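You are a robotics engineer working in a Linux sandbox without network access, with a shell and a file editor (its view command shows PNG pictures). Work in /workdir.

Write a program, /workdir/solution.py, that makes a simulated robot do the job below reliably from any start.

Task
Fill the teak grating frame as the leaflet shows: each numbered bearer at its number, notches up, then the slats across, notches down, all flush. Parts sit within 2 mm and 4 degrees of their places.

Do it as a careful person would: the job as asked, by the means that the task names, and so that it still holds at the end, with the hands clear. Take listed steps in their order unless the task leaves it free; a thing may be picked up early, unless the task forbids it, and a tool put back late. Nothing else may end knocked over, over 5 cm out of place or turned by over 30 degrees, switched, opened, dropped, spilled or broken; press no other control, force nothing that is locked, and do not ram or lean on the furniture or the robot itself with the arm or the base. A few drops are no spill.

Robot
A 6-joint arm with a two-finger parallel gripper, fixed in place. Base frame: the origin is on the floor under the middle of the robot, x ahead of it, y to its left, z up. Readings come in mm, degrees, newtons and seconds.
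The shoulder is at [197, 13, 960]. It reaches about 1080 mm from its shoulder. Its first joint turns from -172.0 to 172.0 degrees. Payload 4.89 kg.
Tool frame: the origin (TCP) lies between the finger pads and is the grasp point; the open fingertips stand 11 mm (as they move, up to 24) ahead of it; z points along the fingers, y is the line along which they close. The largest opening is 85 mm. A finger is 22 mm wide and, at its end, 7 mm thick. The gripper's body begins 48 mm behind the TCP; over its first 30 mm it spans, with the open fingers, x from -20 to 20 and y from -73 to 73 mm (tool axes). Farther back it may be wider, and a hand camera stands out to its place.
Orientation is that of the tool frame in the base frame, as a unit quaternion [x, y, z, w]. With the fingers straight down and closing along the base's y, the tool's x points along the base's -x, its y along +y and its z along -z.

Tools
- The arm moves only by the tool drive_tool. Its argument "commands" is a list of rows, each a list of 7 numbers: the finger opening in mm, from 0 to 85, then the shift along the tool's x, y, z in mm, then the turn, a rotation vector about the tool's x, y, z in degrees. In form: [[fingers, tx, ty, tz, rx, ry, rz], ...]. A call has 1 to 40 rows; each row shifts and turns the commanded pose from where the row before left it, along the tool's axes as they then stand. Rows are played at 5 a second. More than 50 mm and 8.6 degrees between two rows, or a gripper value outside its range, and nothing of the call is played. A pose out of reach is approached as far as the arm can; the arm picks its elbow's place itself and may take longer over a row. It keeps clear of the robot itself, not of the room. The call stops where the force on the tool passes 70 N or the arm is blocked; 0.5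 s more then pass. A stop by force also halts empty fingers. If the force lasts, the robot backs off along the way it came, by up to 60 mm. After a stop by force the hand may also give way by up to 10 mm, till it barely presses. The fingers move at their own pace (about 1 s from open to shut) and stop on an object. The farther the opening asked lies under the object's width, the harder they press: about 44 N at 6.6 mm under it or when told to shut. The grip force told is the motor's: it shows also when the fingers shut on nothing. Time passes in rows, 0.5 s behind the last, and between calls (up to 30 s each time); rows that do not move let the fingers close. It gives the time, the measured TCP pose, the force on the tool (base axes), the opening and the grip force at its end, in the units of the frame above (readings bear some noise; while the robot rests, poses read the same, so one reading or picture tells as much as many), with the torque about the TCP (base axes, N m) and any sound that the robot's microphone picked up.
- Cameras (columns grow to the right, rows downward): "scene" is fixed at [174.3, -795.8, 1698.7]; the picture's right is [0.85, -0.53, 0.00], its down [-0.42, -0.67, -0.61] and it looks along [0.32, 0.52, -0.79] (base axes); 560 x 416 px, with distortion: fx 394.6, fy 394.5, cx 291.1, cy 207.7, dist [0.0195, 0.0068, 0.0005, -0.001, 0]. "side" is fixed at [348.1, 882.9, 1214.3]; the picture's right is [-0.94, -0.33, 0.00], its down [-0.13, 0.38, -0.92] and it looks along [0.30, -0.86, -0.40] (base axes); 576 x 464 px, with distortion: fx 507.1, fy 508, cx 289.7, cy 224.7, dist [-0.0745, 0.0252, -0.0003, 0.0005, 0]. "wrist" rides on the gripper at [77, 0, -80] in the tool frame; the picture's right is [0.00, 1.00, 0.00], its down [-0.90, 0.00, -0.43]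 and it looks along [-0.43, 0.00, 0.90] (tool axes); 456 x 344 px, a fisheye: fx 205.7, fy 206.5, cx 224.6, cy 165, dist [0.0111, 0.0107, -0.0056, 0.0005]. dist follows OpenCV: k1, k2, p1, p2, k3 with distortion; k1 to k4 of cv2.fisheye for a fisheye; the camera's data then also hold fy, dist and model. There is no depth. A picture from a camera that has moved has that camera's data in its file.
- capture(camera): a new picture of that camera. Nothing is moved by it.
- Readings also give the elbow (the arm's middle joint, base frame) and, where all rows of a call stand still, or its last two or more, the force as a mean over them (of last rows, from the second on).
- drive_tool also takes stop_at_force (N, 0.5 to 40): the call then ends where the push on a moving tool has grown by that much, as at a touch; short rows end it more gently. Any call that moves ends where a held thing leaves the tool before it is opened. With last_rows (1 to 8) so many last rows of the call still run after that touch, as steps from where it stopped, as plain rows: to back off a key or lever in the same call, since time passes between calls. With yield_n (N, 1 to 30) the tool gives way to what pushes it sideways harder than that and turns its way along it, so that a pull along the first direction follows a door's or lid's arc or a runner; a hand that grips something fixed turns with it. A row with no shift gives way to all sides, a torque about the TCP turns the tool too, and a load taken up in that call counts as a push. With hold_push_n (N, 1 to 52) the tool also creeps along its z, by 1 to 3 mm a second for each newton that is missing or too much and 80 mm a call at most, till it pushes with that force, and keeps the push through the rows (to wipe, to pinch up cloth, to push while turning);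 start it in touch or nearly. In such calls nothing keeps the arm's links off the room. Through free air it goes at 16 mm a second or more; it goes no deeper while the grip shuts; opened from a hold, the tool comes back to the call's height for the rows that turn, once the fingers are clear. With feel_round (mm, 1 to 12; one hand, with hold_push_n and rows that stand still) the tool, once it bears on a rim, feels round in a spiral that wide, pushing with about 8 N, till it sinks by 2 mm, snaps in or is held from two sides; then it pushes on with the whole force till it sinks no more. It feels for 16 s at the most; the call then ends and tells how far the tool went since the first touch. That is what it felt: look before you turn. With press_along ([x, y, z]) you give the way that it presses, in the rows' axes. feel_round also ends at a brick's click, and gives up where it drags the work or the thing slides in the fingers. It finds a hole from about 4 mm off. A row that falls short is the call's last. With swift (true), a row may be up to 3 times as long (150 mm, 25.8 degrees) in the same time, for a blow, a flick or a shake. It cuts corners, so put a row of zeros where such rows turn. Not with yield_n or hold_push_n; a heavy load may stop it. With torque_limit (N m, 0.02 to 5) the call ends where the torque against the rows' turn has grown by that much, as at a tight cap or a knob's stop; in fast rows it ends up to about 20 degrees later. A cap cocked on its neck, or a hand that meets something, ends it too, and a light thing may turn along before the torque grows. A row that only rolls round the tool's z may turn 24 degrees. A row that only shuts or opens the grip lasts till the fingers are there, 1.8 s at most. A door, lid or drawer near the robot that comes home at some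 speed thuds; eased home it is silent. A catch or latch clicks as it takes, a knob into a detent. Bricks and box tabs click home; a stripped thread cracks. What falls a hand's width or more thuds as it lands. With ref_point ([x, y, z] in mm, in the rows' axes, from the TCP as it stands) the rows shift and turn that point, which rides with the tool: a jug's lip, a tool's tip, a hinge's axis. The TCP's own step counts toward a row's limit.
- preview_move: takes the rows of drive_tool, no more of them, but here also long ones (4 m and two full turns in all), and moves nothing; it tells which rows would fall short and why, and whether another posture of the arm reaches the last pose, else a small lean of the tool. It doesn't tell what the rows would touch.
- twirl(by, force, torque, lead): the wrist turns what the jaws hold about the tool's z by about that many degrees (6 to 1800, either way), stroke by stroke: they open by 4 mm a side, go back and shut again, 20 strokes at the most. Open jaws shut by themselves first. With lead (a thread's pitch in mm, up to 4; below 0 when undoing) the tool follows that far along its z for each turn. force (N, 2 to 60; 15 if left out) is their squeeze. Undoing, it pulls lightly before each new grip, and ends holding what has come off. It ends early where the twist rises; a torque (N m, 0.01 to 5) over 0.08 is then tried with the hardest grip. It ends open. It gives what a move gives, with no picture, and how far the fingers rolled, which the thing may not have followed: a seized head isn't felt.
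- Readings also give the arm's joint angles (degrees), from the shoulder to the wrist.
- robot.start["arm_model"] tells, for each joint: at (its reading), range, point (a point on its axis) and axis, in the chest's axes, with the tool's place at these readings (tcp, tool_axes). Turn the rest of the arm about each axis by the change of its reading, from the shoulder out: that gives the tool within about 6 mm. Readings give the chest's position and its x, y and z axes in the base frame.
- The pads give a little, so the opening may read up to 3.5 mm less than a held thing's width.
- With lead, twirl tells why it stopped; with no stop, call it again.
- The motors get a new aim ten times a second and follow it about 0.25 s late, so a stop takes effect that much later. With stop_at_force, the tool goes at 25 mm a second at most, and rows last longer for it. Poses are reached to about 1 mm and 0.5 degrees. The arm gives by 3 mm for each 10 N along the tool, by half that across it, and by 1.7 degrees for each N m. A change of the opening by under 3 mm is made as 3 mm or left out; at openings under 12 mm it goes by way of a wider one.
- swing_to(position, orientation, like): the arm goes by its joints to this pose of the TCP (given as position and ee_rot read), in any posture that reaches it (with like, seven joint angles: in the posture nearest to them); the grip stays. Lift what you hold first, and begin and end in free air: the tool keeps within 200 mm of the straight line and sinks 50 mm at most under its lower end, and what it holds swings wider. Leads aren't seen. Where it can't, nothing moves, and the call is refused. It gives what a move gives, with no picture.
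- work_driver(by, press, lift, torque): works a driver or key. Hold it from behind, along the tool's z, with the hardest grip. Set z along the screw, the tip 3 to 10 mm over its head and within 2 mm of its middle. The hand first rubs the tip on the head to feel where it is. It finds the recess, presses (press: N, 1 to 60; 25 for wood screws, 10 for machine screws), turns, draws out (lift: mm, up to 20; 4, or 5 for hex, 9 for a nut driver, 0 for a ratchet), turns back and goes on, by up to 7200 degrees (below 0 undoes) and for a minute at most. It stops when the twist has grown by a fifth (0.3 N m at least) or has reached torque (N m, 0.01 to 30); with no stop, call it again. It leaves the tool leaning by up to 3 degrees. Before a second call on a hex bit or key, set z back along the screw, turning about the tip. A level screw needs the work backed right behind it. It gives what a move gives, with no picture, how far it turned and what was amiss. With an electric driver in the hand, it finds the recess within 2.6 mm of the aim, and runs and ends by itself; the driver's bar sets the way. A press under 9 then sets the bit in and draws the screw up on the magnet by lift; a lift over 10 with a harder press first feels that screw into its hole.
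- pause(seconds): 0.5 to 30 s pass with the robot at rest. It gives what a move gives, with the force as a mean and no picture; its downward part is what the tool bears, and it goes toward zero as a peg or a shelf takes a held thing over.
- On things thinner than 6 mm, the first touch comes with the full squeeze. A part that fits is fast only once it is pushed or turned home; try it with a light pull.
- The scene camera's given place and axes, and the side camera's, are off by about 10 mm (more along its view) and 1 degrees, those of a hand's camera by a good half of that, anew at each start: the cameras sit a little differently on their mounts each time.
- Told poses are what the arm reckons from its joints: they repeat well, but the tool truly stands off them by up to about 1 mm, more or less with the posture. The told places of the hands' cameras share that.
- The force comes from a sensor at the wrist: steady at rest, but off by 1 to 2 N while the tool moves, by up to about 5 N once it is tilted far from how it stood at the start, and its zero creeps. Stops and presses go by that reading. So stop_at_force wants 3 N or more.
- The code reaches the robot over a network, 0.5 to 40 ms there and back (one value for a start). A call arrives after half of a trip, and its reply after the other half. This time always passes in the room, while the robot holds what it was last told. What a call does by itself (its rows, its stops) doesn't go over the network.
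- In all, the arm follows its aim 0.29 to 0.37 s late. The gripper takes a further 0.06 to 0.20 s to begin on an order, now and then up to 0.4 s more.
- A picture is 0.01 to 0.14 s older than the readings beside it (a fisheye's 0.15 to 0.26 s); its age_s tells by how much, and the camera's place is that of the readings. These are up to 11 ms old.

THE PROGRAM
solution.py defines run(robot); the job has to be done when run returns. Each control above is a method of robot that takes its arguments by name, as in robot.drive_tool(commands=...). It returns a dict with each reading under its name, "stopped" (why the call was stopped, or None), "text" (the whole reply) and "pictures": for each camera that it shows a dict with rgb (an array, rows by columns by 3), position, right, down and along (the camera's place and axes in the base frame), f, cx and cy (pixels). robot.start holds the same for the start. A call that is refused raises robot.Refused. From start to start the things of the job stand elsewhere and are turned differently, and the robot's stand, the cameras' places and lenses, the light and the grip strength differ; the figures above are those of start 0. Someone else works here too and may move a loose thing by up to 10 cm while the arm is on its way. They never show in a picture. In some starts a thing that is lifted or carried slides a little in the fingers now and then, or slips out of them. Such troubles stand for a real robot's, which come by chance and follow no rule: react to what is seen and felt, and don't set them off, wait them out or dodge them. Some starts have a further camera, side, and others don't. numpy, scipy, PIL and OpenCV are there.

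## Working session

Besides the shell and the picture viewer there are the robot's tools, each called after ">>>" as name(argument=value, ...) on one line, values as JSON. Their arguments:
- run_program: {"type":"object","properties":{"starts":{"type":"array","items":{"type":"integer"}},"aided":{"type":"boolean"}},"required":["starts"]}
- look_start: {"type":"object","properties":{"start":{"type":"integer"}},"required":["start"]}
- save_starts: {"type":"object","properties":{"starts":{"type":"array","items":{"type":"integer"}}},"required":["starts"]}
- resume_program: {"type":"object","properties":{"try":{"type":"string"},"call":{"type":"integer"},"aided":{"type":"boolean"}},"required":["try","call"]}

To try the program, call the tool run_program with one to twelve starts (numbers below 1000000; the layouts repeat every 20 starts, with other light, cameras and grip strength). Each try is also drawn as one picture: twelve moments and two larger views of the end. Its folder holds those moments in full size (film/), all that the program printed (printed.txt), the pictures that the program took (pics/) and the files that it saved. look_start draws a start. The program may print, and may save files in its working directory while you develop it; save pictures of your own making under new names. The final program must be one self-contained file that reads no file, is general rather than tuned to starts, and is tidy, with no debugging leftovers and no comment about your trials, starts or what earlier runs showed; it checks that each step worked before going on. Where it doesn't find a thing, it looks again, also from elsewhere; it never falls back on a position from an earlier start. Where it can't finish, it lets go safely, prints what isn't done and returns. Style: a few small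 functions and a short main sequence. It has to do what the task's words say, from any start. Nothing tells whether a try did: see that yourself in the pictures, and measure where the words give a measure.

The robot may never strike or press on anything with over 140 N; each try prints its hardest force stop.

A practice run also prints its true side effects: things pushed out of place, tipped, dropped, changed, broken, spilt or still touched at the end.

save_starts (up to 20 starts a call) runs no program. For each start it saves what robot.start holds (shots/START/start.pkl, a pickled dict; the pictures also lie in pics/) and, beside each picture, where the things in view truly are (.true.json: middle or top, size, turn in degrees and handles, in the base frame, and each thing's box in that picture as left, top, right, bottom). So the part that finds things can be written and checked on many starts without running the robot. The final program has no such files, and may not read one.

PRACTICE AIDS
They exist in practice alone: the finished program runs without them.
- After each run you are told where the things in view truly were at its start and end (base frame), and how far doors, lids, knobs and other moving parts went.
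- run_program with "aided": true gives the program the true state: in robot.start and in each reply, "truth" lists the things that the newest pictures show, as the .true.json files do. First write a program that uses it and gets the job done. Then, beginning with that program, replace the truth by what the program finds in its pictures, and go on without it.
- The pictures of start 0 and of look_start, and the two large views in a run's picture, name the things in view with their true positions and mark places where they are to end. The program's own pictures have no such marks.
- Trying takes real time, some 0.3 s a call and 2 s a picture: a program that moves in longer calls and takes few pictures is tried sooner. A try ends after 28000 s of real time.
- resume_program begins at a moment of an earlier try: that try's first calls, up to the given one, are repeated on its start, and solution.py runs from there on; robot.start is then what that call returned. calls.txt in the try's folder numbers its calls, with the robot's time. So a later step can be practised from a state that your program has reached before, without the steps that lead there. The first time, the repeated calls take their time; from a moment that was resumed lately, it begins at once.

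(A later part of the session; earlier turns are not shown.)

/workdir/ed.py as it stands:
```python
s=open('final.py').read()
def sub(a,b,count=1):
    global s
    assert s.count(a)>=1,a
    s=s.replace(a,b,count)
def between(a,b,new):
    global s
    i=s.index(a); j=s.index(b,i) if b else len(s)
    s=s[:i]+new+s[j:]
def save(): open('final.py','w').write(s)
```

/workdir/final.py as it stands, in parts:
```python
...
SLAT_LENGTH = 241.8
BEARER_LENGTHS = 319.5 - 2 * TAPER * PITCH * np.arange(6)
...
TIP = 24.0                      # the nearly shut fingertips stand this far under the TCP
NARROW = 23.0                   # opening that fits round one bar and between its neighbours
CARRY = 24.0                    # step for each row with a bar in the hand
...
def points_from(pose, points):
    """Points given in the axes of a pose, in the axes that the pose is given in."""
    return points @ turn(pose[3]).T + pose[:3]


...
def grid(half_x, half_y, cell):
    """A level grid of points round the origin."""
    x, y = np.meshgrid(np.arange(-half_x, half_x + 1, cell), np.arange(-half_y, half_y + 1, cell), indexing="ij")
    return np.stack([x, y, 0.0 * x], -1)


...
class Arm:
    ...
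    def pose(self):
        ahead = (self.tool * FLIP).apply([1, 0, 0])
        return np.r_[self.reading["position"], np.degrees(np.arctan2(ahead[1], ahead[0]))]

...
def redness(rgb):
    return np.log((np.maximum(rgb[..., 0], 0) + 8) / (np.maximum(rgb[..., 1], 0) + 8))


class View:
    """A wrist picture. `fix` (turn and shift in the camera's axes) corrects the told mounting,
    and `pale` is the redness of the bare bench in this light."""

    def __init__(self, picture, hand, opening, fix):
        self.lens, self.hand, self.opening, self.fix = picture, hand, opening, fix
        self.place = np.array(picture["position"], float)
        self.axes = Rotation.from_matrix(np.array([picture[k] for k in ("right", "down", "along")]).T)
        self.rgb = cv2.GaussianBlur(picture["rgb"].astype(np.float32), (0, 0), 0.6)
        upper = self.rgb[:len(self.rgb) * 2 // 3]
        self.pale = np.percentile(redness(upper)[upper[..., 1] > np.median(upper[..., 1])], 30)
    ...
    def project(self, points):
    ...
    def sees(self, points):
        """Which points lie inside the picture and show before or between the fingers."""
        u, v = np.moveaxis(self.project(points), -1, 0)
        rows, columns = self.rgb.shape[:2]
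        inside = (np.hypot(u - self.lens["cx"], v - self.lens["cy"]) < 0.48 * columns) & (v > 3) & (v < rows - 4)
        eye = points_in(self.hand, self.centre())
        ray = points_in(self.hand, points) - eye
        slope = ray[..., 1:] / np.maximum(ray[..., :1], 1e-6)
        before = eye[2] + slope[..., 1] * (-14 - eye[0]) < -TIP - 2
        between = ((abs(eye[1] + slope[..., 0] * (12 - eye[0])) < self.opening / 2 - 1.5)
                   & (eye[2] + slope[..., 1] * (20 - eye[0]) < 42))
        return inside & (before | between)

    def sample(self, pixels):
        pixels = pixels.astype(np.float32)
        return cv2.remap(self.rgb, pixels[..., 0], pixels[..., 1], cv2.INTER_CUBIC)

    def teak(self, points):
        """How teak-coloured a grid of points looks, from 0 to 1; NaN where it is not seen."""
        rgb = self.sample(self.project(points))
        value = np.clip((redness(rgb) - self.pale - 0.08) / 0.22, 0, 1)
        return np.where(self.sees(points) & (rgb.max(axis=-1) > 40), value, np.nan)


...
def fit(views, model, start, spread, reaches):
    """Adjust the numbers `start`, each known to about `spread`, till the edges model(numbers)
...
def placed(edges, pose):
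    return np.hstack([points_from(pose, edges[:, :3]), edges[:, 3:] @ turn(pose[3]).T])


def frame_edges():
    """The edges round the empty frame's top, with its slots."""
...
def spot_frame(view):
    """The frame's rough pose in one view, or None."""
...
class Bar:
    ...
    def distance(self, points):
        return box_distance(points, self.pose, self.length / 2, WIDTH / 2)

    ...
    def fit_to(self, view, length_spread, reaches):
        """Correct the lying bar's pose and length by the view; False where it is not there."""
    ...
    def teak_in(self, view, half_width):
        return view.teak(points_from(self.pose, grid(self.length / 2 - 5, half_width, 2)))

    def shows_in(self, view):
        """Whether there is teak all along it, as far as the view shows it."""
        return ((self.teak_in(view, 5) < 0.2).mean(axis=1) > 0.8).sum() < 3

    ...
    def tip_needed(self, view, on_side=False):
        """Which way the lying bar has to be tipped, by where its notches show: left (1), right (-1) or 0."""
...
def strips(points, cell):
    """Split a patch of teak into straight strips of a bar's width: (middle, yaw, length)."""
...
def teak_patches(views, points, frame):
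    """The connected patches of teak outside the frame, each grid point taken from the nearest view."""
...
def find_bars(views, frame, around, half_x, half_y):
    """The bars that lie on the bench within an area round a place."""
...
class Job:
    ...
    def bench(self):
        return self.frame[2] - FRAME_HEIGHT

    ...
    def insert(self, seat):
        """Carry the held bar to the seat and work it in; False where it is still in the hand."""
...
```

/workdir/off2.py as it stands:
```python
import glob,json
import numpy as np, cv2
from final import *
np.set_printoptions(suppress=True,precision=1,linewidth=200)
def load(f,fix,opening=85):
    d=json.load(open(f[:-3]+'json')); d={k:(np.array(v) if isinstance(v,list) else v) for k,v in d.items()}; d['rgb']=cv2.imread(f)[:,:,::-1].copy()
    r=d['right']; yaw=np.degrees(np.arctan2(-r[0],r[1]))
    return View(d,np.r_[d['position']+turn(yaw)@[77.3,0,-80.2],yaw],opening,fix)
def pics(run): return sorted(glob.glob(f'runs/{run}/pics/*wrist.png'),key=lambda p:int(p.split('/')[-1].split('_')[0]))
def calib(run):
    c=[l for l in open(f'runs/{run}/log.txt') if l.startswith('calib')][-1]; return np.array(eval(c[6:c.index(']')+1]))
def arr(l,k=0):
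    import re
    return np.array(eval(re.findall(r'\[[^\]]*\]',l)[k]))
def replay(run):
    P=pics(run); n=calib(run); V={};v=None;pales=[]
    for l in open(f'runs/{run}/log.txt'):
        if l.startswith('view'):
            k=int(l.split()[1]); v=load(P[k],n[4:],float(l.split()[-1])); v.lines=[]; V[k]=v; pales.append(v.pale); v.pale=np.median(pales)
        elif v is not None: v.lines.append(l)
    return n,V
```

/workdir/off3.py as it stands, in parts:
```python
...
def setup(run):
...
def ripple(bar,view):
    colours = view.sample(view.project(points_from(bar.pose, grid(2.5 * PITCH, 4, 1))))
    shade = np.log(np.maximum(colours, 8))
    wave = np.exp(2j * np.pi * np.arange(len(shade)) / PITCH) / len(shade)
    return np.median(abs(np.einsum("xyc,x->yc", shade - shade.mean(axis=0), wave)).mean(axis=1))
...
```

>>> run_program(starts=[4000,4101,4202,4303,4404,4505,4606,4707,4808,4909])

```text
start 4000: the program ran to its end; ended at 556 s after 370 calls; force stops 0; side effects: none; picture: runs/042_start4000/film.png
truly, at the start (base frame, mm): grating bearer middle [647.0, 232.0, 749.0], turned -1.0 degrees; grating bearer middle [704.0, 382.0, 749.0], turned 174.0 degrees; grating bearer middle [585.0, 130.0, 749.0], turned -6.0 degrees; grating bearer middle [629.0, 273.0, 749.0], turned 0.0 degrees; grating bearer middle [611.0, 189.0, 749.0], turned 1.0 degrees; grating bearer middle [591.0, 323.0, 749.0], turned 1.0 degrees; grating slat middle [519.0, -338.0, 749.0], turned 1.0 degrees; grating slat middle [608.0, -380.0, 749.0], turned 0.0 degrees; grating slat middle [600.0, -420.0, 749.0], turned 0.0 degrees; grating slat middle [538.0, -469.0, 749.0], turned 0.0 degrees; grating slat middle [608.0, -500.0, 749.0], turned 0.0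 degrees; grating slat middle [584.0, -544.0, 749.0], turned 0.0 degrees; grating slat middle [589.0, -638.0, 749.0], turned 161.0 degrees
truly, at the end (base frame, mm): grating bearer middle [517.0, -100.0, 758.0], turned 90.0 degrees; grating bearer middle [551.0, -100.0, 758.0], turned -90.0 degrees; grating bearer middle [585.0, -100.0, 758.0], turned 90.0 degrees; grating bearer middle [619.0, -100.0, 758.0], turned 90.0 degrees; grating bearer middle [653.0, -100.0, 758.0], turned 90.0 degrees; grating bearer middle [687.0, -100.0, 758.0], turned 90.0 degrees; grating slat middle [602.0, 2.0, 758.0], turned 0.0 degrees; grating slat middle [602.0, -32.0, 758.0], turned 0.0 degrees; grating slat middle [602.0, -66.0, 758.0], turned 0.0 degrees; grating slat middle [602.0, -100.0, 758.0], turned 0.0 degrees; grating slat middle [602.0, -134.0, 758.0], turned 0.0 degrees; grating slat middle [602.0, -168.0, 758.0], turned 0.0 degrees; grating slat middle [602.0, -202.0, 758.0], turned 180.0 degrees; leaflet middle [970.0, -95.0, 873.0], turned -92.0 degrees

start 4101: the program ran to its end; ended at 588 s after 366 calls; force stops 0; side effects: none; picture: runs/042_start4101/film.png
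truly, at the start (base frame, mm): grating bearer middle [737.0, 225.0, 749.0], turned 4.0 degrees; grating bearer middle [760.0, 394.0, 749.0], turned -2.0 degrees; grating bearer middle [773.0, 123.0, 749.0], turned 1.0 degrees; grating bearer middle [747.0, 271.0, 749.0], turned -1.0 degrees; grating bearer middle [719.0, 169.0, 749.0], turned -3.0 degrees; grating bearer middle [892.0, 327.0, 749.0], turned -9.0 degrees; grating slat middle [685.0, -339.0, 749.0], turned -1.0 degrees; grating slat middle [769.0, -378.0, 749.0], turned 0.0 degrees; grating slat middle [762.0, -413.0, 749.0], turned 1.0 degrees; grating slat middle [795.0, -457.0, 749.0], turned 3.0 degrees; grating slat middle [758.0, -500.0, 749.0], turned 0.0 degrees; grating slat middle [750.0, -537.0, 749.0], turned 1.0 degrees; grating slat middle [798.0, -620.0, 749.0], turned -14.0 degrees
truly, at the end (base frame, mm): grating bearer middle [667.0, -100.0, 758.0], turned 90.0 degrees; grating bearer middle [701.0, -100.0, 758.0], turned 90.0 degrees; grating bearer middle [735.0, -100.0, 758.0], turned 90.0 degrees; grating bearer middle [769.0, -100.0, 758.0], turned 90.0 degrees; grating bearer middle [803.0, -100.0, 758.0], turned 90.0 degrees; grating bearer middle [837.0, -100.0, 758.0], turned 90.0 degrees; grating slat middle [752.0, 2.0, 758.0], turned 0.0 degrees; grating slat middle [752.0, -32.0, 758.0], turned 0.0 degrees; grating slat middle [752.0, -66.0, 758.0], turned 0.0 degrees; grating slat middle [752.0, -100.0, 758.0], turned 0.0 degrees; grating slat middle [752.0, -134.0, 758.0], turned 0.0 degrees; grating slat middle [752.0, -168.0, 758.0], turned 0.0 degrees; grating slat middle [752.0, -202.0, 758.0], turned 0.0 degrees; leaflet middle [1121.0, -137.0, 873.0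], turned -96.0 degrees

start 4202: the program ran to its end; ended at 581 s after 371 calls; force stops 0; side effects: none; picture: runs/042_start4202/film.png
truly, at the start (base frame, mm): grating bearer middle [680.0, 424.0, 749.0], turned 0.0 degrees; grating bearer middle [712.0, 563.0, 749.0], turned 0.0 degrees; grating bearer middle [749.0, 331.0, 749.0], turned -7.0 degrees; grating bearer middle [690.0, 473.0, 749.0], turned -1.0 degrees; grating bearer middle [695.0, 383.0, 749.0], turned -1.0 degrees; grating bearer middle [691.0, 520.0, 749.0], turned -1.0 degrees; grating slat middle [664.0, -141.0, 749.0], turned -3.0 degrees; grating slat middle [708.0, -180.0, 749.0], turned 0.0 degrees; grating slat middle [785.0, -213.0, 749.0], turned -1.0 degrees; grating slat middle [735.0, -259.0, 749.0], turned 0.0 degrees; grating slat middle [708.0, -300.0, 749.0], turned 0.0 degrees; grating slat middle [661.0, -359.0, 749.0], turned 10.0 degrees; grating slat middle [683.0, -438.0, 749.0], turned 11.0 degrees
truly, at the end (base frame, mm): grating bearer middle [617.0, 100.0, 758.0], turned 90.0 degrees; grating bearer middle [651.0, 100.0, 758.0], turned 90.0 degrees; grating bearer middle [685.0, 100.0, 758.0], turned 90.0 degrees; grating bearer middle [719.0, 100.0, 758.0], turned 90.0 degrees; grating bearer middle [753.0, 100.0, 758.0], turned 90.0 degrees; grating bearer middle [787.0, 100.0, 758.0], turned 90.0 degrees; grating slat middle [702.0, 202.0, 758.0], turned 0.0 degrees; grating slat middle [702.0, 168.0, 758.0], turned 0.0 degrees; grating slat middle [702.0, 134.0, 758.0], turned 0.0 degrees; grating slat middle [702.0, 100.0, 758.0], turned 0.0 degrees; grating slat middle [702.0, 66.0, 758.0], turned 0.0 degrees; grating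 slat middle [702.0, 32.0, 758.0], turned 0.0 degrees; grating slat middle [702.0, -2.0, 758.0], turned 0.0 degrees; leaflet middle [1082.0, 222.0, 873.0], turned -82.0 degrees

start 4303: the program ran to its end; ended at 491 s after 293 calls; force stops 0; side effects: none; picture: runs/042_start4303/film.png
truly, at the start (base frame, mm): grating bearer middle [639.0, 382.0, 749.0], turned -1.0 degrees; grating bearer middle [696.0, 531.0, 749.0], turned 7.0 degrees; grating bearer middle [609.0, 267.0, 749.0], turned 0.0 degrees; grating bearer middle [655.0, 422.0, 749.0], turned -2.0 degrees; grating bearer middle [599.0, 319.0, 749.0], turned 6.0 degrees; grating bearer middle [658.0, 481.0, 749.0], turned 0.0 degrees; grating slat middle [600.0, -170.0, 749.0], turned 4.0 degrees; grating slat middle [645.0, -228.0, 749.0], turned -1.0 degrees; grating slat middle [661.0, -271.0, 749.0], turned 4.0 degrees; grating slat middle [642.0, -310.0, 749.0], turned 0.0 degrees; grating slat middle [655.0, -346.0, 749.0], turned -1.0 degrees; grating slat middle [659.0, -380.0, 749.0], turned 0.0 degrees; grating slat middle [700.0, -461.0, 749.0], turned 160.0 degrees
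truly, at the end (base frame, mm): grating bearer middle [640.0, 383.0, 749.0], turned -1.0 degrees; grating bearer middle [696.0, 531.0, 749.0], turned 7.0 degrees; grating bearer middle [609.0, 267.0, 749.0], turned 0.0 degrees; grating bearer middle [742.0, 449.0, 749.0], turned -2.0 degrees; grating bearer middle [599.0, 319.0, 749.0], turned 6.0 degrees; grating bearer middle [658.0, 481.0, 749.0], turned 0.0 degrees; grating slat middle [600.0, -170.0, 749.0], turned 4.0 degrees; grating slat middle [645.0, -228.0, 749.0], turned -1.0 degrees; grating slat middle [661.0, -271.0, 749.0], turned 4.0 degrees; grating slat middle [642.0, -310.0, 749.0], turned 0.0 degrees; grating slat middle [655.0, -346.0, 749.0], turned -1.0 degrees; grating slat middle [659.0, -380.0, 749.0], turned 0.0 degrees; grating slat middle [700.0, -461.0, 749.0], turned 160.0 degrees; leaflet middle [944.0, 134.0, 873.0], turned -85.0 degrees
Stopped: a bar would not go in
Not in the frame: bearer 1, bearer 2, bearer 3, bearer 4, bearer 5, bearer 6, slat 1, slat 2, slat 3, slat 4, slat 5, slat 6, slat 7

start 4404: the program ran to its end; ended at 616 s after 385 calls; force stops 0; side effects: none; picture: runs/042_start4404/film.png
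truly, at the start (base frame, mm): grating bearer middle [789.0, 367.0, 749.0], turned 0.0 degrees; grating bearer middle [748.0, 574.0, 749.0], turned 162.0 degrees; grating bearer middle [722.0, 273.0, 749.0], turned 2.0 degrees; grating bearer middle [731.0, 418.0, 749.0], turned 3.0 degrees; grating bearer middle [735.0, 322.0, 749.0], turned 0.0 degrees; grating bearer middle [645.0, 468.0, 749.0], turned -4.0 degrees; grating slat middle [704.0, -176.0, 749.0], turned 7.0 degrees; grating slat middle [649.0, -230.0, 749.0], turned 0.0 degrees; grating slat middle [703.0, -270.0, 749.0], turned 1.0 degrees; grating slat middle [703.0, -307.0, 749.0], turned 2.0 degrees; grating slat middle [670.0, -354.0, 749.0], turned 2.0 degrees; grating slat middle [645.0, -403.0, 749.0], turned 2.0 degrees; grating slat middle [673.0, -480.0, 749.0], turned 1.0 degrees
truly, at the end (base frame, mm): grating bearer middle [617.0, 50.0, 758.0], turned 90.0 degrees; grating bearer middle [651.0, 50.0, 758.0], turned -90.0 degrees; grating bearer middle [685.0, 50.0, 758.0], turned 90.0 degrees; grating bearer middle [719.0, 50.0, 758.0], turned 90.0 degrees; grating bearer middle [753.0, 50.0, 758.0], turned 90.0 degrees; grating bearer middle [787.0, 50.0, 758.0], turned 90.0 degrees; grating slat middle [702.0, 152.0, 758.0], turned 0.0 degrees; grating slat middle [702.0, 118.0, 758.0], turned 0.0 degrees; grating slat middle [702.0, 84.0, 758.0], turned 0.0 degrees; grating slat middle [702.0, 50.0, 758.0], turned 0.0 degrees; grating slat middle [702.0, 16.0, 758.0], turned 0.0 degrees; grating slat middle [702.0, -18.0, 758.0], turned 0.0 degrees; grating slat middle [702.0, -52.0, 758.0], turned 0.0 degrees; leaflet middle [1071.0, 32.0, 873.0], turned -74.0 degrees

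start 4505: the program ran to its end; ended at 921 s after 534 calls; force stops 0; side effects: none; picture: runs/042_start4505/film.png
truly, at the start (base frame, mm): grating bearer middle [703.0, 283.0, 749.0], turned -2.0 degrees; grating bearer middle [822.0, 416.0, 749.0], turned 173.0 degrees; grating bearer middle [774.0, 170.0, 749.0], turned -5.0 degrees; grating bearer middle [652.0, 319.0, 749.0], turned 0.0 degrees; grating bearer middle [734.0, 236.0, 749.0], turned -4.0 degrees; grating bearer middle [652.0, 359.0, 749.0], turned -178.0 degrees; grating slat middle [721.0, -284.0, 749.0], turned -4.0 degrees; grating slat middle [660.0, -333.0, 749.0], turned 3.0 degrees; grating slat middle [650.0, -370.0, 749.0], turned 0.0 degrees; grating slat middle [620.0, -412.0, 749.0], turned -3.0 degrees; grating slat middle [658.0, -450.0, 749.0], turned 0.0 degrees; grating slat middle [741.0, -490.0, 749.0], turned -3.0 degrees; grating slat middle [686.0, -619.0, 749.0], turned -6.0 degrees
truly, at the end (base frame, mm): grating bearer middle [567.0, -50.0, 758.0], turned 90.0 degrees; grating bearer middle [601.0, -50.0, 758.0], turned -90.0 degrees; grating bearer middle [635.0, -51.0, 758.0], turned 90.0 degrees; grating bearer middle [669.0, -50.0, 758.0], turned 90.0 degrees; grating bearer middle [703.0, -50.0, 758.0], turned 90.0 degrees; grating bearer middle [737.0, -50.0, 758.0], turned -90.0 degrees; grating slat middle [652.0, 52.0, 758.0], turned 0.0 degrees; grating slat middle [652.0, 18.0, 758.0], turned 0.0 degrees; grating slat middle [652.0, -16.0, 758.0], turned 0.0 degrees; grating slat middle [652.0, -50.0, 758.0], turned 0.0 degrees; grating slat middle [652.0, -84.0, 758.0], turned 0.0 degrees; grating slat middle [652.0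, -118.0, 758.0], turned 0.0 degrees; grating slat middle [652.0, -152.0, 758.0], turned 0.0 degrees; leaflet middle [997.0, -124.0, 873.0], turned -91.0 degrees

start 4606: the program ran to its end; ended at 571 s after 385 calls; force stops 0; side effects: none; picture: runs/042_start4606/film.png
truly, at the start (base frame, mm): grating bearer middle [647.0, 274.0, 749.0], turned 1.0 degrees; grating bearer middle [681.0, 423.0, 749.0], turned -179.0 degrees; grating bearer middle [629.0, 184.0, 749.0], turned -4.0 degrees; grating bearer middle [711.0, 314.0, 749.0], turned -179.0 degrees; grating bearer middle [667.0, 227.0, 749.0], turned -1.0 degrees; grating bearer middle [637.0, 356.0, 749.0], turned -1.0 degrees; grating slat middle [657.0, -282.0, 749.0], turned -3.0 degrees; grating slat middle [602.0, -327.0, 749.0], turned -1.0 degrees; grating slat middle [642.0, -373.0, 749.0], turned -3.0 degrees; grating slat middle [657.0, -414.0, 749.0], turned 0.0 degrees; grating slat middle [595.0, -453.0, 749.0], turned 3.0 degrees; grating slat middle [650.0, -490.0, 749.0], turned 0.0 degrees; grating slat middle [630.0, -623.0, 749.0], turned -47.0 degrees
truly, at the end (base frame, mm): grating bearer middle [567.0, -50.0, 758.0], turned 90.0 degrees; grating bearer middle [601.0, -50.0, 758.0], turned -90.0 degrees; grating bearer middle [635.0, -50.0, 758.0], turned 90.0 degrees; grating bearer middle [669.0, -50.0, 758.0], turned -90.0 degrees; grating bearer middle [703.0, -50.0, 758.0], turned 90.0 degrees; grating bearer middle [737.0, -50.0, 758.0], turned 90.0 degrees; grating slat middle [652.0, 52.0, 758.0], turned 0.0 degrees; grating slat middle [652.0, 18.0, 758.0], turned 0.0 degrees; grating slat middle [652.0, -16.0, 758.0], turned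 0.0 degrees; grating slat middle [652.0, -50.0, 758.0], turned 0.0 degrees; grating slat middle [652.0, -84.0, 758.0], turned 0.0 degrees; grating slat middle [652.0, -118.0, 758.0], turned 0.0 degrees; grating slat middle [652.0, -152.0, 758.0], turned 0.0 degrees; leaflet middle [969.0, -129.0, 873.0], turned -87.0 degrees

start 4707: the program ran to its end; ended at 607 s after 392 calls; force stops 0; side effects: none; picture: runs/042_start4707/film.png
truly, at the start (base frame, mm): grating bearer middle [747.0, 379.0, 749.0], turned 1.0 degrees; grating bearer middle [726.0, 527.0, 749.0], turned 10.0 degrees; grating bearer middle [802.0, 292.0, 749.0], turned 4.0 degrees; grating bearer middle [794.0, 430.0, 749.0], turned 0.0 degrees; grating bearer middle [752.0, 333.0, 749.0], turned 0.0 degrees; grating bearer middle [752.0, 462.0, 749.0], turned 0.0 degrees; grating slat middle [813.0, -190.0, 749.0], turned 2.0 degrees; grating slat middle [758.0, -230.0, 749.0], turned 0.0 degrees; grating slat middle [745.0, -262.0, 749.0], turned 1.0 degrees; grating slat middle [741.0, -315.0, 749.0], turned 1.0 degrees; grating slat middle [758.0, -350.0, 749.0], turned 0.0 degrees; grating slat middle [806.0, -412.0, 749.0], turned -3.0 degrees; grating slat middle [814.0, -496.0, 749.0], turned 174.0 degrees
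truly, at the end (base frame, mm): grating bearer middle [667.0, 50.0, 758.0], turned 90.0 degrees; grating bearer middle [701.0, 50.0, 758.0], turned 90.0 degrees; grating bearer middle [735.0, 50.0, 758.0], turned 90.0 degrees; grating bearer middle [769.0, 50.0, 758.0], turned 90.0 degrees; grating bearer middle [803.0, 50.0, 758.0], turned 90.0 degrees; grating bearer middle [837.0, 50.0, 758.0], turned 90.0 degrees; grating slat middle [752.0, 152.0, 758.0], turned 0.0 degrees; grating slat middle [752.0, 118.0, 758.0], turned 0.0 degrees; grating slat middle [752.0, 84.0, 758.0], turned 0.0 degrees; grating slat middle [752.0, 50.0, 758.0], turned 0.0 degrees; grating slat middle [752.0, 16.0, 758.0], turned 0.0 degrees; grating slat middle [752.0, -18.0, 758.0], turned 0.0 degrees; grating slat middle [752.0, -52.0, 758.0], turned -180.0 degrees; leaflet middle [1108.0, -74.0, 873.0], turned -108.0 degrees

start 4808: the program ran to its end; ended at 581 s after 362 calls; force stops 0; side effects: none; picture: runs/042_start4808/film.png
truly, at the start (base frame, mm): grating bearer middle [635.0, 279.0, 749.0], turned -4.0 degrees; grating bearer middle [627.0, 437.0, 749.0], turned 16.0 degrees; grating bearer middle [611.0, 187.0, 749.0], turned 0.0 degrees; grating bearer middle [652.0, 319.0, 749.0], turned 0.0 degrees; grating bearer middle [630.0, 229.0, 749.0], turned 4.0 degrees; grating bearer middle [652.0, 362.0, 749.0], turned 0.0 degrees; grating slat middle [623.0, -275.0, 749.0], turned 6.0 degrees; grating slat middle [658.0, -330.0, 749.0], turned 0.0 degrees; grating slat middle [634.0, -378.0, 749.0], turned 0.0 degrees; grating slat middle [699.0, -415.0, 749.0], turned 0.0 degrees; grating slat middle [647.0, -455.0, 749.0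], turned 0.0 degrees; grating slat middle [650.0, -490.0, 749.0], turned 0.0 degrees; grating slat middle [621.0, -610.0, 749.0], turned -19.0 degrees
truly, at the end (base frame, mm): grating bearer middle [567.0, -50.0, 758.0], turned 90.0 degrees; grating bearer middle [601.0, -50.0, 758.0], turned 90.0 degrees; grating bearer middle [635.0, -50.0, 758.0], turned 90.0 degrees; grating bearer middle [669.0, -50.0, 758.0], turned 90.0 degrees; grating bearer middle [703.0, -50.0, 758.0], turned 90.0 degrees; grating bearer middle [737.0, -50.0, 758.0], turned 90.0 degrees; grating slat middle [652.0, 52.0, 758.0], turned 0.0 degrees; grating slat middle [652.0, 18.0, 758.0], turned 0.0 degrees; grating slat middle [652.0, -16.0, 758.0], turned 0.0 degrees; grating slat middle [652.0, -50.0, 758.0], turned 0.0 degrees; grating slat middle [652.0, -84.0, 758.0], turned 0.0 degrees; grating slat middle [652.0, -118.0, 758.0], turned 0.0 degrees; grating slat middle [652.0, -152.0, 758.0], turned 0.0 degrees; leaflet middle [931.0, -70.0, 873.0], turned -86.0 degrees

start 4909: the program ran to its end; ended at 662 s after 403 calls; force stops 0; side effects: none; picture: runs/042_start4909/film.png
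truly, at the start (base frame, mm): grating bearer middle [652.0, 222.0, 749.0], turned -2.0 degrees; grating bearer middle [622.0, 407.0, 749.0], turned 162.0 degrees; grating bearer middle [676.0, 140.0, 749.0], turned 5.0 degrees; grating bearer middle [650.0, 273.0, 749.0], turned 2.0 degrees; grating bearer middle [652.0, 183.0, 749.0], turned 0.0 degrees; grating bearer middle [628.0, 320.0, 749.0], turned 4.0 degrees; grating slat middle [701.0, -328.0, 749.0], turned 3.0 degrees; grating slat middle [754.0, -369.0, 749.0], turned 0.0 degrees; grating slat middle [641.0, -408.0, 749.0], turned 0.0 degrees; grating slat middle [590.0, -457.0, 749.0], turned 2.0 degrees; grating slat middle [688.0, -506.0, 749.0], turned 1.0 degrees; grating slat middle [622.0, -576.0, 749.0], turned -9.0 degrees; grating slat middle [716.0, -702.0, 749.0], turned 177.0 degrees
truly, at the end (base frame, mm): grating bearer middle [567.0, -100.0, 758.0], turned 90.0 degrees; grating bearer middle [601.0, -100.0, 758.0], turned -90.0 degrees; grating bearer middle [635.0, -100.0, 758.0], turned 90.0 degrees; grating bearer middle [669.0, -100.0, 758.0], turned 90.0 degrees; grating bearer middle [703.0, -100.0, 758.0], turned 90.0 degrees; grating bearer middle [737.0, -100.0, 758.0], turned 90.0 degrees; grating slat middle [652.0, 2.0, 758.0], turned 0.0 degrees; grating slat middle [652.0, -32.0, 758.0], turned 0.0 degrees; grating slat middle [652.0, -66.0, 758.0], turned 0.0 degrees; grating slat middle [652.0, -100.0, 758.0], turned 0.0 degrees; grating slat middle [652.0, -134.0, 758.0], turned 0.0 degrees; grating slat middle [652.0, -168.0, 758.0], turned 0.0 degrees; grating slat middle [652.0, -202.0, 758.0], turned -180.0 degrees; leaflet middle [1018.0, -106.0, 873.0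], turned -96.0 degrees
```

```bash
cd /workdir && cat > /tmp/dbg4.py <<'E'
import sys; sys.path.insert(0,'/workdir')
from off3 import *
frame,V=setup('042_start4303'); print(frame)
calls=[l.split() for l in open('runs/042_start4303/calls.txt') if l[0].isdigit()]
caps=[i for i,c in enumerate(calls) if c[3]=='capture']
print([(b.pose[[0,1,3]].round().astype(int).tolist(),round(b.length)) for b in find_bars(V[10:16],frame,frame,480,800) if b.pose[1]>50])
for i,v in enumerate(V[16:34],16):
    h=round(v.place[2]-847)
    bs=[(b.pose[[0,1,3]].round().astype(int).tolist(),round(b.length)) for b in find_bars([v],frame,v.hand,270,270) if abs(b.pose[1]-400)<90] if 150<h<175 else ''
    print(v.name,v.hand[[0,1,3]].round(),h,'calls',caps[i+1]-caps[i]-1,bs)
ims=[]
for i in (16,17,18,20,21,22):
    im=V[i].lens['rgb'][...,::-1].copy(); cv2.putText(im,V[i].name,(5,20),0,0.6,(0,0,255),2); ims.append(im)
cv2.imwrite('/tmp/d.png',np.vstack([np.hstack(ims[:3]),np.hstack(ims[3:])]))
E
python3 /tmp/dbg4.py
```

```text
[650.8  49.7 767.   -0.1]
[([607, 262, 0], 298), ([597, 318, 6], 278), ([637, 382, 0], 318), ([654, 422, -2], 288), ([656, 480, 0], 265), ([694, 530, 7], 309)]
068 [630. 382.  -1.] 163 calls 2 [([598, 318, 6], 277), ([638, 382, -1], 317), ([654, 421, -2], 288), ([609, 480, 0], 173)]
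071 [620. 381.  -1.] 25 calls 3 
076 [620. 381.  -1.] 239 calls 2 
080 [638. 380.  -1.] 160 calls 2 [([604, 319, 6], 264), ([637, 382, -1], 319), ([653, 422, -2], 288), ([613, 480, 0], 179)]
084 [629. 379.  -1.] 120 calls 6 
093 [618. 380.  -1.] 161 calls 2 [([598, 318, 6], 278), ([638, 382, -1], 319), ([736, 448, -2], 283), ([602, 480, 0], 160)]
097 [620. 382.  -0.] 26 calls 3 
101 [621. 383.  -0.] 240 calls 2 
105 [631. 380.  -1.] 160 calls 2 [([598, 318, 6], 277), ([637, 382, -1], 319), ([740, 448, -2], 288)]
109 [628. 381.  -1.] 120 calls 6 
117 [615. 381.  -1.] 161 calls 2 [([597, 318, 6], 277), ([637, 382, -1], 319), ([740, 448, -2], 280), ([601, 480, 0], 158)]
121 [621. 380.  -1.] 25 calls 3 
125 [618. 381.  -1.] 239 calls 2 
129 [631. 380.  -1.] 160 calls 2 [([600, 319, 6], 274), ([637, 382, -1], 318), ([607, 479, -1], 172), ([740, 448, -2], 288)]
132 [628. 380.  -1.] 120 calls 6 
141 [617. 379.  -1.] 161 calls 2 [([597, 318, 6], 277), ([637, 382, -1], 319), ([740, 448, -2], 283), ([602, 480, 0], 160)]
144 [619. 382.  -1.] 26 calls 3 
148 [620. 383.  -1.] 240 calls 2 
```

View /tmp/d.png

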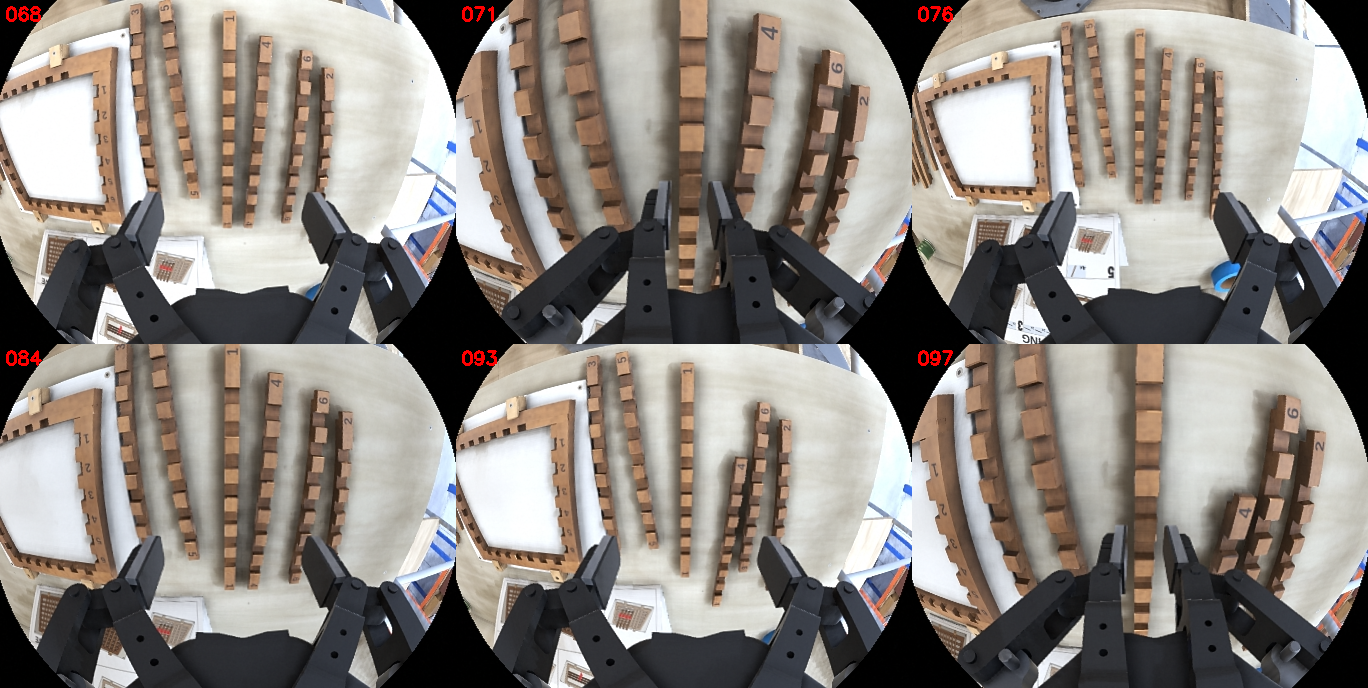

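```bash
cd /workdir && cat > /tmp/dbg5.py <<'E'
import sys,copy; sys.path.insert(0,'/workdir')
from off3 import *
frame,V=setup('042_start4303'); ims=[]
for i in (17,22,27):
    b=[b for b in find_bars([V[i-1]],frame,V[i-1].hand,270,270) if abs(b.pose[1]-382)<5][0]; b.length=319.5
    v=V[i]; v.opening=23; p0=b.pose.copy()
    ok=b.fit_to(v,0.01,(5,3,2)); t=b.teak_in(v,5)
    print(v.name,ok,b.pose-p0,'shows',b.shows_in(v),((t<0.2).mean(axis=1)>0.8).sum(),'pale',round(v.pale,3))
    if i==17: print((np.nanmean(np.nan_to_num(t,nan=-0.1),1)*10).round().astype(int))
    pts=points_from(b.pose,grid(170,25,1)); rgb=v.sample(v.project(pts)); tt=v.teak(pts)
    m=np.dstack([np.nan_to_num(tt)*255]*3); m[np.isnan(tt)]=(255,0,0)
    ims.append(np.hstack([np.clip(rgb[...,::-1],0,255),m]).transpose(1,0,2))
cv2.imwrite('/tmp/d.png',cv2.resize(np.vstack(ims[:2]).astype(np.uint8),None,fx=3,fy=3,interpolation=cv2.INTER_NEAREST))
E
python3 /tmp/dbg5.py
```

```text
071 True [-0.3  0.6 -0.  -0. ] shows False 11 pale -0.018
[-1 -1 -1 -1 -1 -1 -1 -1 -1 -1 -1 -1  2  7  7  7  7  7  7  7  7  7  9  9  9  9  9  9  9  9 10  9  8  8  8  8  8  8  8  9 10 10 10 10 10 10  9 10  9  8  9  9  8  9  9  9 10  9  9  9  9  9 10 10  8  8
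 10  9  9 10 10  9 10  9 10 10 10 10 10 10 10 10  9  9  9  9  9  9  9  9 10 10 10 10 10 10 10 10  9  8  8  8  8  8  8  8  8  7 10 10 10 10 10 10 10 10  9  8  8  8  8  8  8  8  8 10 10 10 10 10 10 10
  8  7  9  9  8  8  7  5  2  0 -1  0  0  0  0  0  0  0  0  0  0  0  0  0]
097 True [0.3 0.5 0.  0.1] shows False 9 pale -0.008
121 True [-0.2  1.5  0.   0. ] shows False 15 pale -0.009
```

View /tmp/d.png

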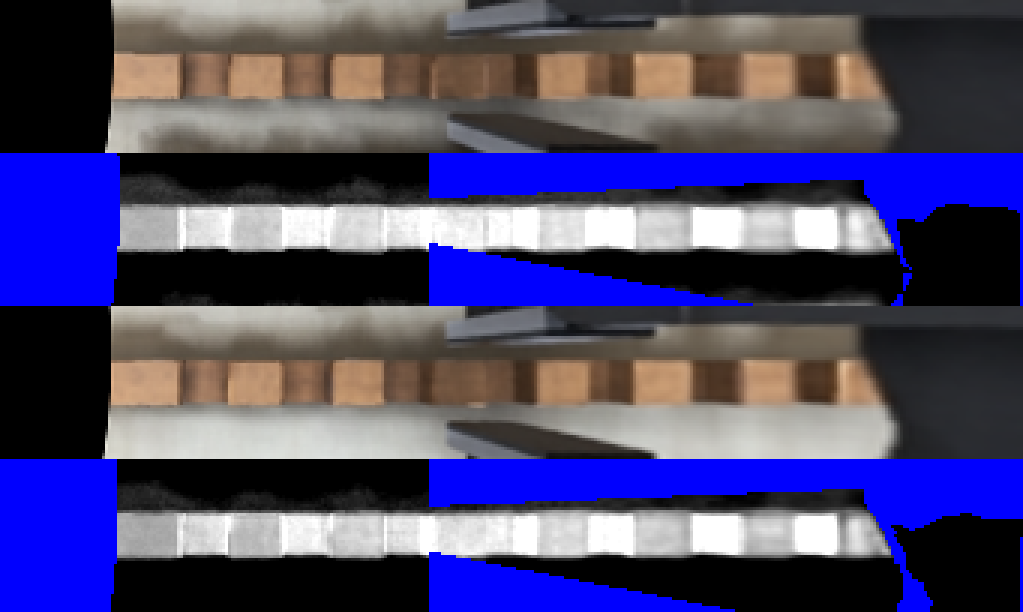

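```bash
cd /workdir && cp final.py final_v042.py && python3 - <<'E'
from ed import *
sub("& (eye[2] + slope[..., 1] * (20 - eye[0]) < 42))","& (eye[2] + slope[..., 1] * (-20 - eye[0]) < PALM))")
sub("NARROW = 23.0 ","PALM = 46.0                     # the gripper's body begins just over this height above the TCP\nNARROW = 23.0 ")
save()
E
python3 /tmp/dbg5.py | grep shows
cat > stress.py <<'E'
import sys,copy
from off3 import *
import off2,off3
rng=np.random.default_rng(1)
KINDS={'none':(1,(1,1,1),0,0),'bright':(1.35,(1,1,1),0,0),'dark':(0.65,(1,1,1),0,2),'warm':(1,(1.07,1,0.92),0,0),'cool':(1,(0.93,1,1.08),0,0),'blur':(1,(1,1,1),0.8,0),'noise':(1,(1,1,1),0,5)}
def perturbed(V,kind):
    g,c,b,n=KINDS[kind]; out=[];pales=[]
    for v in V:
        d=dict(v.lens); im=d['rgb'].astype(np.float32)*g*np.array(c,np.float32)
        if b: im=cv2.GaussianBlur(im,(0,0),b)
        if n: im=im+rng.normal(0,n,im.shape)
        d['rgb']=np.clip(im,0,255).astype(np.uint8)
        w=View(d,v.hand,v.opening,v.fix); w.name=v.name; pales.append(w.pale); w.pale=np.median(pales); out.append(w)
    return out
L=np.r_[BEARER_LENGTHS,SLAT_LENGTH]
def under(v,frame):
    bs=[b for b in find_bars([v],frame,v.hand,270,270) if b.distance(v.hand[:3])<5 and not b.tip_needed(v)]
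    return next((b for b in bs if abs(b.length-L).min()<(4.5 if b.is_bearer else 7)),None)
for d in sorted(glob.glob(f'runs/{sys.argv[1]}_*')):
    frame,V=setup(d[5:]); h=[v.place[2]-847 for v in V]
    pairs=[i for i in range(16,len(V)-2) if 150<h[i]<175 and h[i+1]<45][:14]
    for i in pairs: V[i+1].opening=23
    ref={i:under(V[i],frame) for i in pairs}; res={}
    for kind in KINDS:
        W=perturbed(V,kind); bad=[]
        if spot_frame(W[0]) is None: bad.append('F0')
        _,s=fit([W[1]],lambda p:placed(frame_edges(),p),frame,30,(9,6,4,3,2))
        if s<0.85: bad.append(f'F1:{s:.2f}')
        for i in pairs:
            if ref[i] is None: continue
            b=under(W[i],frame)
            if b is None or abs(b.length-ref[i].length)>4: bad.append('i'+W[i].name); b=copy.deepcopy(ref[i])
            b.length=L[abs(b.length-L).argmin()]
            if not b.fit_to(W[i+1],0.01,(5,3,2)): bad.append('f'+W[i+1].name)
            elif not b.shows_in(W[i+1]): bad.append('s'+W[i+1].name)
        if kind!='none': bad=[x for x in bad if x[1:] not in [y[1:] for y in res.get('none',[])]]
        if bad: res[kind]=bad
    print(d[5:],int(np.median(V[0].rgb[...,1])),sum(r is None for r in ref.values()),{k:' '.join(v) for k,v in res.items()},flush=True)
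E
export OMP_NUM_THREADS=1 OPENBLAS_NUM_THREADS=1
timeout 560 python3 stress.py 041 > /tmp/s41.txt 2>&1 & timeout 560 python3 stress.py 042 > /tmp/s42.txt 2>&1; wait; cat /tmp/s41.txt /tmp/s42.txt
```

```text
071 True [-0.6  0.6 -0.  -0.1] shows True 0 pale -0.018
097 True [0.1 0.4 0.  0.1] shows True 0 pale -0.008
121 True [-0.3  1.4 -0.  -0. ] shows True 0 pale -0.009
041_start3010 143 0 {}
041_start3111 139 0 {'none': 'f184'}
041_start3212 92 0 {'dark': 'i067 i094 i120 i145 i170 i199', 'cool': 'i199'}
041_start3313 123 0 {'none': 'f101', 'dark': 'i098 i122 i151 i204 i236'}
041_start3414 83 3 {'none': 's260', 'dark': 'i068 i145 i170', 'noise': 'i257 i278'}
041_start3515 112 0 {}
041_start3616 103 1 {'dark': 'i068 i128 i154 i181 i207'}
041_start3717 105 0 {'none': 'f166', 'dark': 'i163 i186 i243'}
Traceback (most recent call last):
  File "/workdir/stress.py", line 25, in <module>
    W=perturbed(V,kind); bad=[]
  File "/workdir/stress.py", line 13, in perturbed
    w=View(d,v.hand,v.opening,v.fix); w.name=v.name; pales.append(w.pale); w.pale=np.median(pales); out.append(w)
  File "/workdir/final.py", line 224, in __init__
    self.pale = np.percentile(redness(upper)[upper[..., 1] > np.median(upper[..., 1])], 30)
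                ~~~~~~~~~~~~~^^^^^^^^^^^^^^^^^^^^^^^^^^^^^^^^^^^^^^^^^^^^^^^^^^^^^^^^^^^^^^
IndexError: index -1 is out of bounds for axis 0 with size 0
042_start4000 87 0 {'dark': 'i068 i096 i124 i150 i180'}
Traceback (most recent call last):
  File "/workdir/stress.py", line 25, in <module>
    W=perturbed(V,kind); bad=[]
  File "/workdir/stress.py", line 13, in perturbed
    w=View(d,v.hand,v.opening,v.fix); w.name=v.name; pales.append(w.pale); w.pale=np.median(pales); out.append(w)
  File "/workdir/final.py", line 224, in __init__
    self.pale = np.percentile(redness(upper)[upper[..., 1] > np.median(upper[..., 1])], 30)
                ~~~~~~~~~~~~~^^^^^^^^^^^^^^^^^^^^^^^^^^^^^^^^^^^^^^^^^^^^^^^^^^^^^^^^^^^^^^
IndexError: index -1 is out of bounds for axis 0 with size 0
```

```bash
cd /workdir && python3 - <<'E'
from ed import *
sub("""        self.pale = np.percentile(redness(upper)[upper[..., 1] > np.median(upper[..., 1])], 30)
""","""        bench = upper[upper[..., 1] >= np.median(upper[..., 1])]
        self.pale, self.dark = np.percentile(redness(bench), 30), min(40, 0.2 * np.median(bench[:, 1]))
""")
sub("(rgb.max(axis=-1) > 40)","(rgb.max(axis=-1) > self.dark)")
sub("""corrects the told mounting,
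    and `pale` is the redness of the bare bench in this light.\"\"\"""","""corrects the told mounting,
    `pale` is the redness of the bare bench in this light, and what is under `dark` shows no colour.\"\"\"""")
save()
E
sed -i "s/int(np.median(V\[0\].rgb\[...,1\]))/round(float(V[16].dark))/" stress.py
export OMP_NUM_THREADS=1 OPENBLAS_NUM_THREADS=1
timeout 570 python3 stress.py 041 > /tmp/s41.txt 2>&1 & timeout 570 python3 stress.py 042 > /tmp/s42.txt 2>&1; wait; tail -n 12 /tmp/s41.txt /tmp/s42.txt | cut -c1-220
```

```text
==> /tmp/s41.txt <==
041_start3010 34 0 {}
041_start3111 34 0 {'none': 'f184'}
041_start3212 19 0 {}
041_start3313 31 0 {'none': 'f101'}
041_start3414 25 2 {'none': 's260', 'noise': 'i257 i278'}
041_start3515 27 0 {}
041_start3616 22 1 {}
041_start3717 25 0 {'none': 'f166'}
041_start3818 32 0 {'none': 'f186'}
041_start3919 25 0 {}

==> /tmp/s42.txt <==
042_start4000 19 0 {}
042_start4101 38 1 {}
042_start4202 30 0 {}
042_start4303 40 0 {'bright': 'i068 i117 i164 i208 i252 i273 s277 i295'}
042_start4404 29 0 {'none': 'f128', 'noise': 'i356'}
042_start4505 34 0 {}
042_start4606 22 0 {'none': 'f340'}
042_start4707 29 0 {'none': 'f267'}
042_start4808 35 0 {'bright': 'i068'}
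042_start4909 38 1 {}
```

```bash
cd /workdir && sed '/^for d in sorted/,$d' stress.py > stresslib.py && cat > /tmp/dbg6.py <<'E'
import sys; sys.path.insert(0,'/workdir')
from stresslib import *
ims=[]
for run,kind,name in (('042_start4808','bright','068'),('042_start4303','bright','068'),('041_start3414','noise','257')):
    frame,V=setup(run); W=perturbed(V,kind); i=[v.name for v in V].index(name); v=W[i]; ref=under(V[i],frame)
    up=V[i].rgb[:229,:,1]
    print(run,'bench',np.median(up[up>=np.median(up)]).round(),'pale',round(v.pale,2),'ref',ref.pose.round(),round(ref.length),[(b.pose[:2].round().tolist(),round(b.length,1),round(ripple(b,v),3)) for b in find_bars([v],frame,v.hand,270,270) if b.distance(v.hand[:3])<15],
      [(a.round().tolist(),round(c)) for p in teak_patches([v],grid(270,270,1.5)+[*v.hand[:2],749],frame) for a,b,c in strips(p,1.5) if abs(a[1]-ref.pose[1])<15])
    pts=points_from(ref.pose,grid(180,20,1)); rgb=v.sample(v.project(pts)); tt=v.teak(pts)
    m=np.dstack([np.nan_to_num(tt)*255]*3); m[np.isnan(tt)]=(255,0,0)
    ims.append(np.hstack([np.clip(rgb[...,::-1],0,255),m]).transpose(1,0,2))
cv2.imwrite('/tmp/d.png',cv2.resize(np.vstack(ims).astype(np.uint8),None,fx=2.5,fy=2.5,interpolation=cv2.INTER_NEAREST))
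E
python3 /tmp/dbg6.py
```

```text
042_start4808 bench 176.0 pale 0.0 ref [634. 279. 758.  -4.] 319 [([576.0, 283.0], np.float64(201.2), np.float64(0.106))] [([577.0, 282.0], 209), ([742.0, 272.0], 119)]
042_start4303 bench 232.0 pale 0.0 ref [638. 382. 758.  -1.] 317 [] []
041_start3414 bench 105.0 pale 0.02 ref [ 803. -132.  758.   -9.] 241 [([798.0, -132.0], np.float64(251.6), np.float64(0.006))] [([800.0, -132.0], 265)]
```

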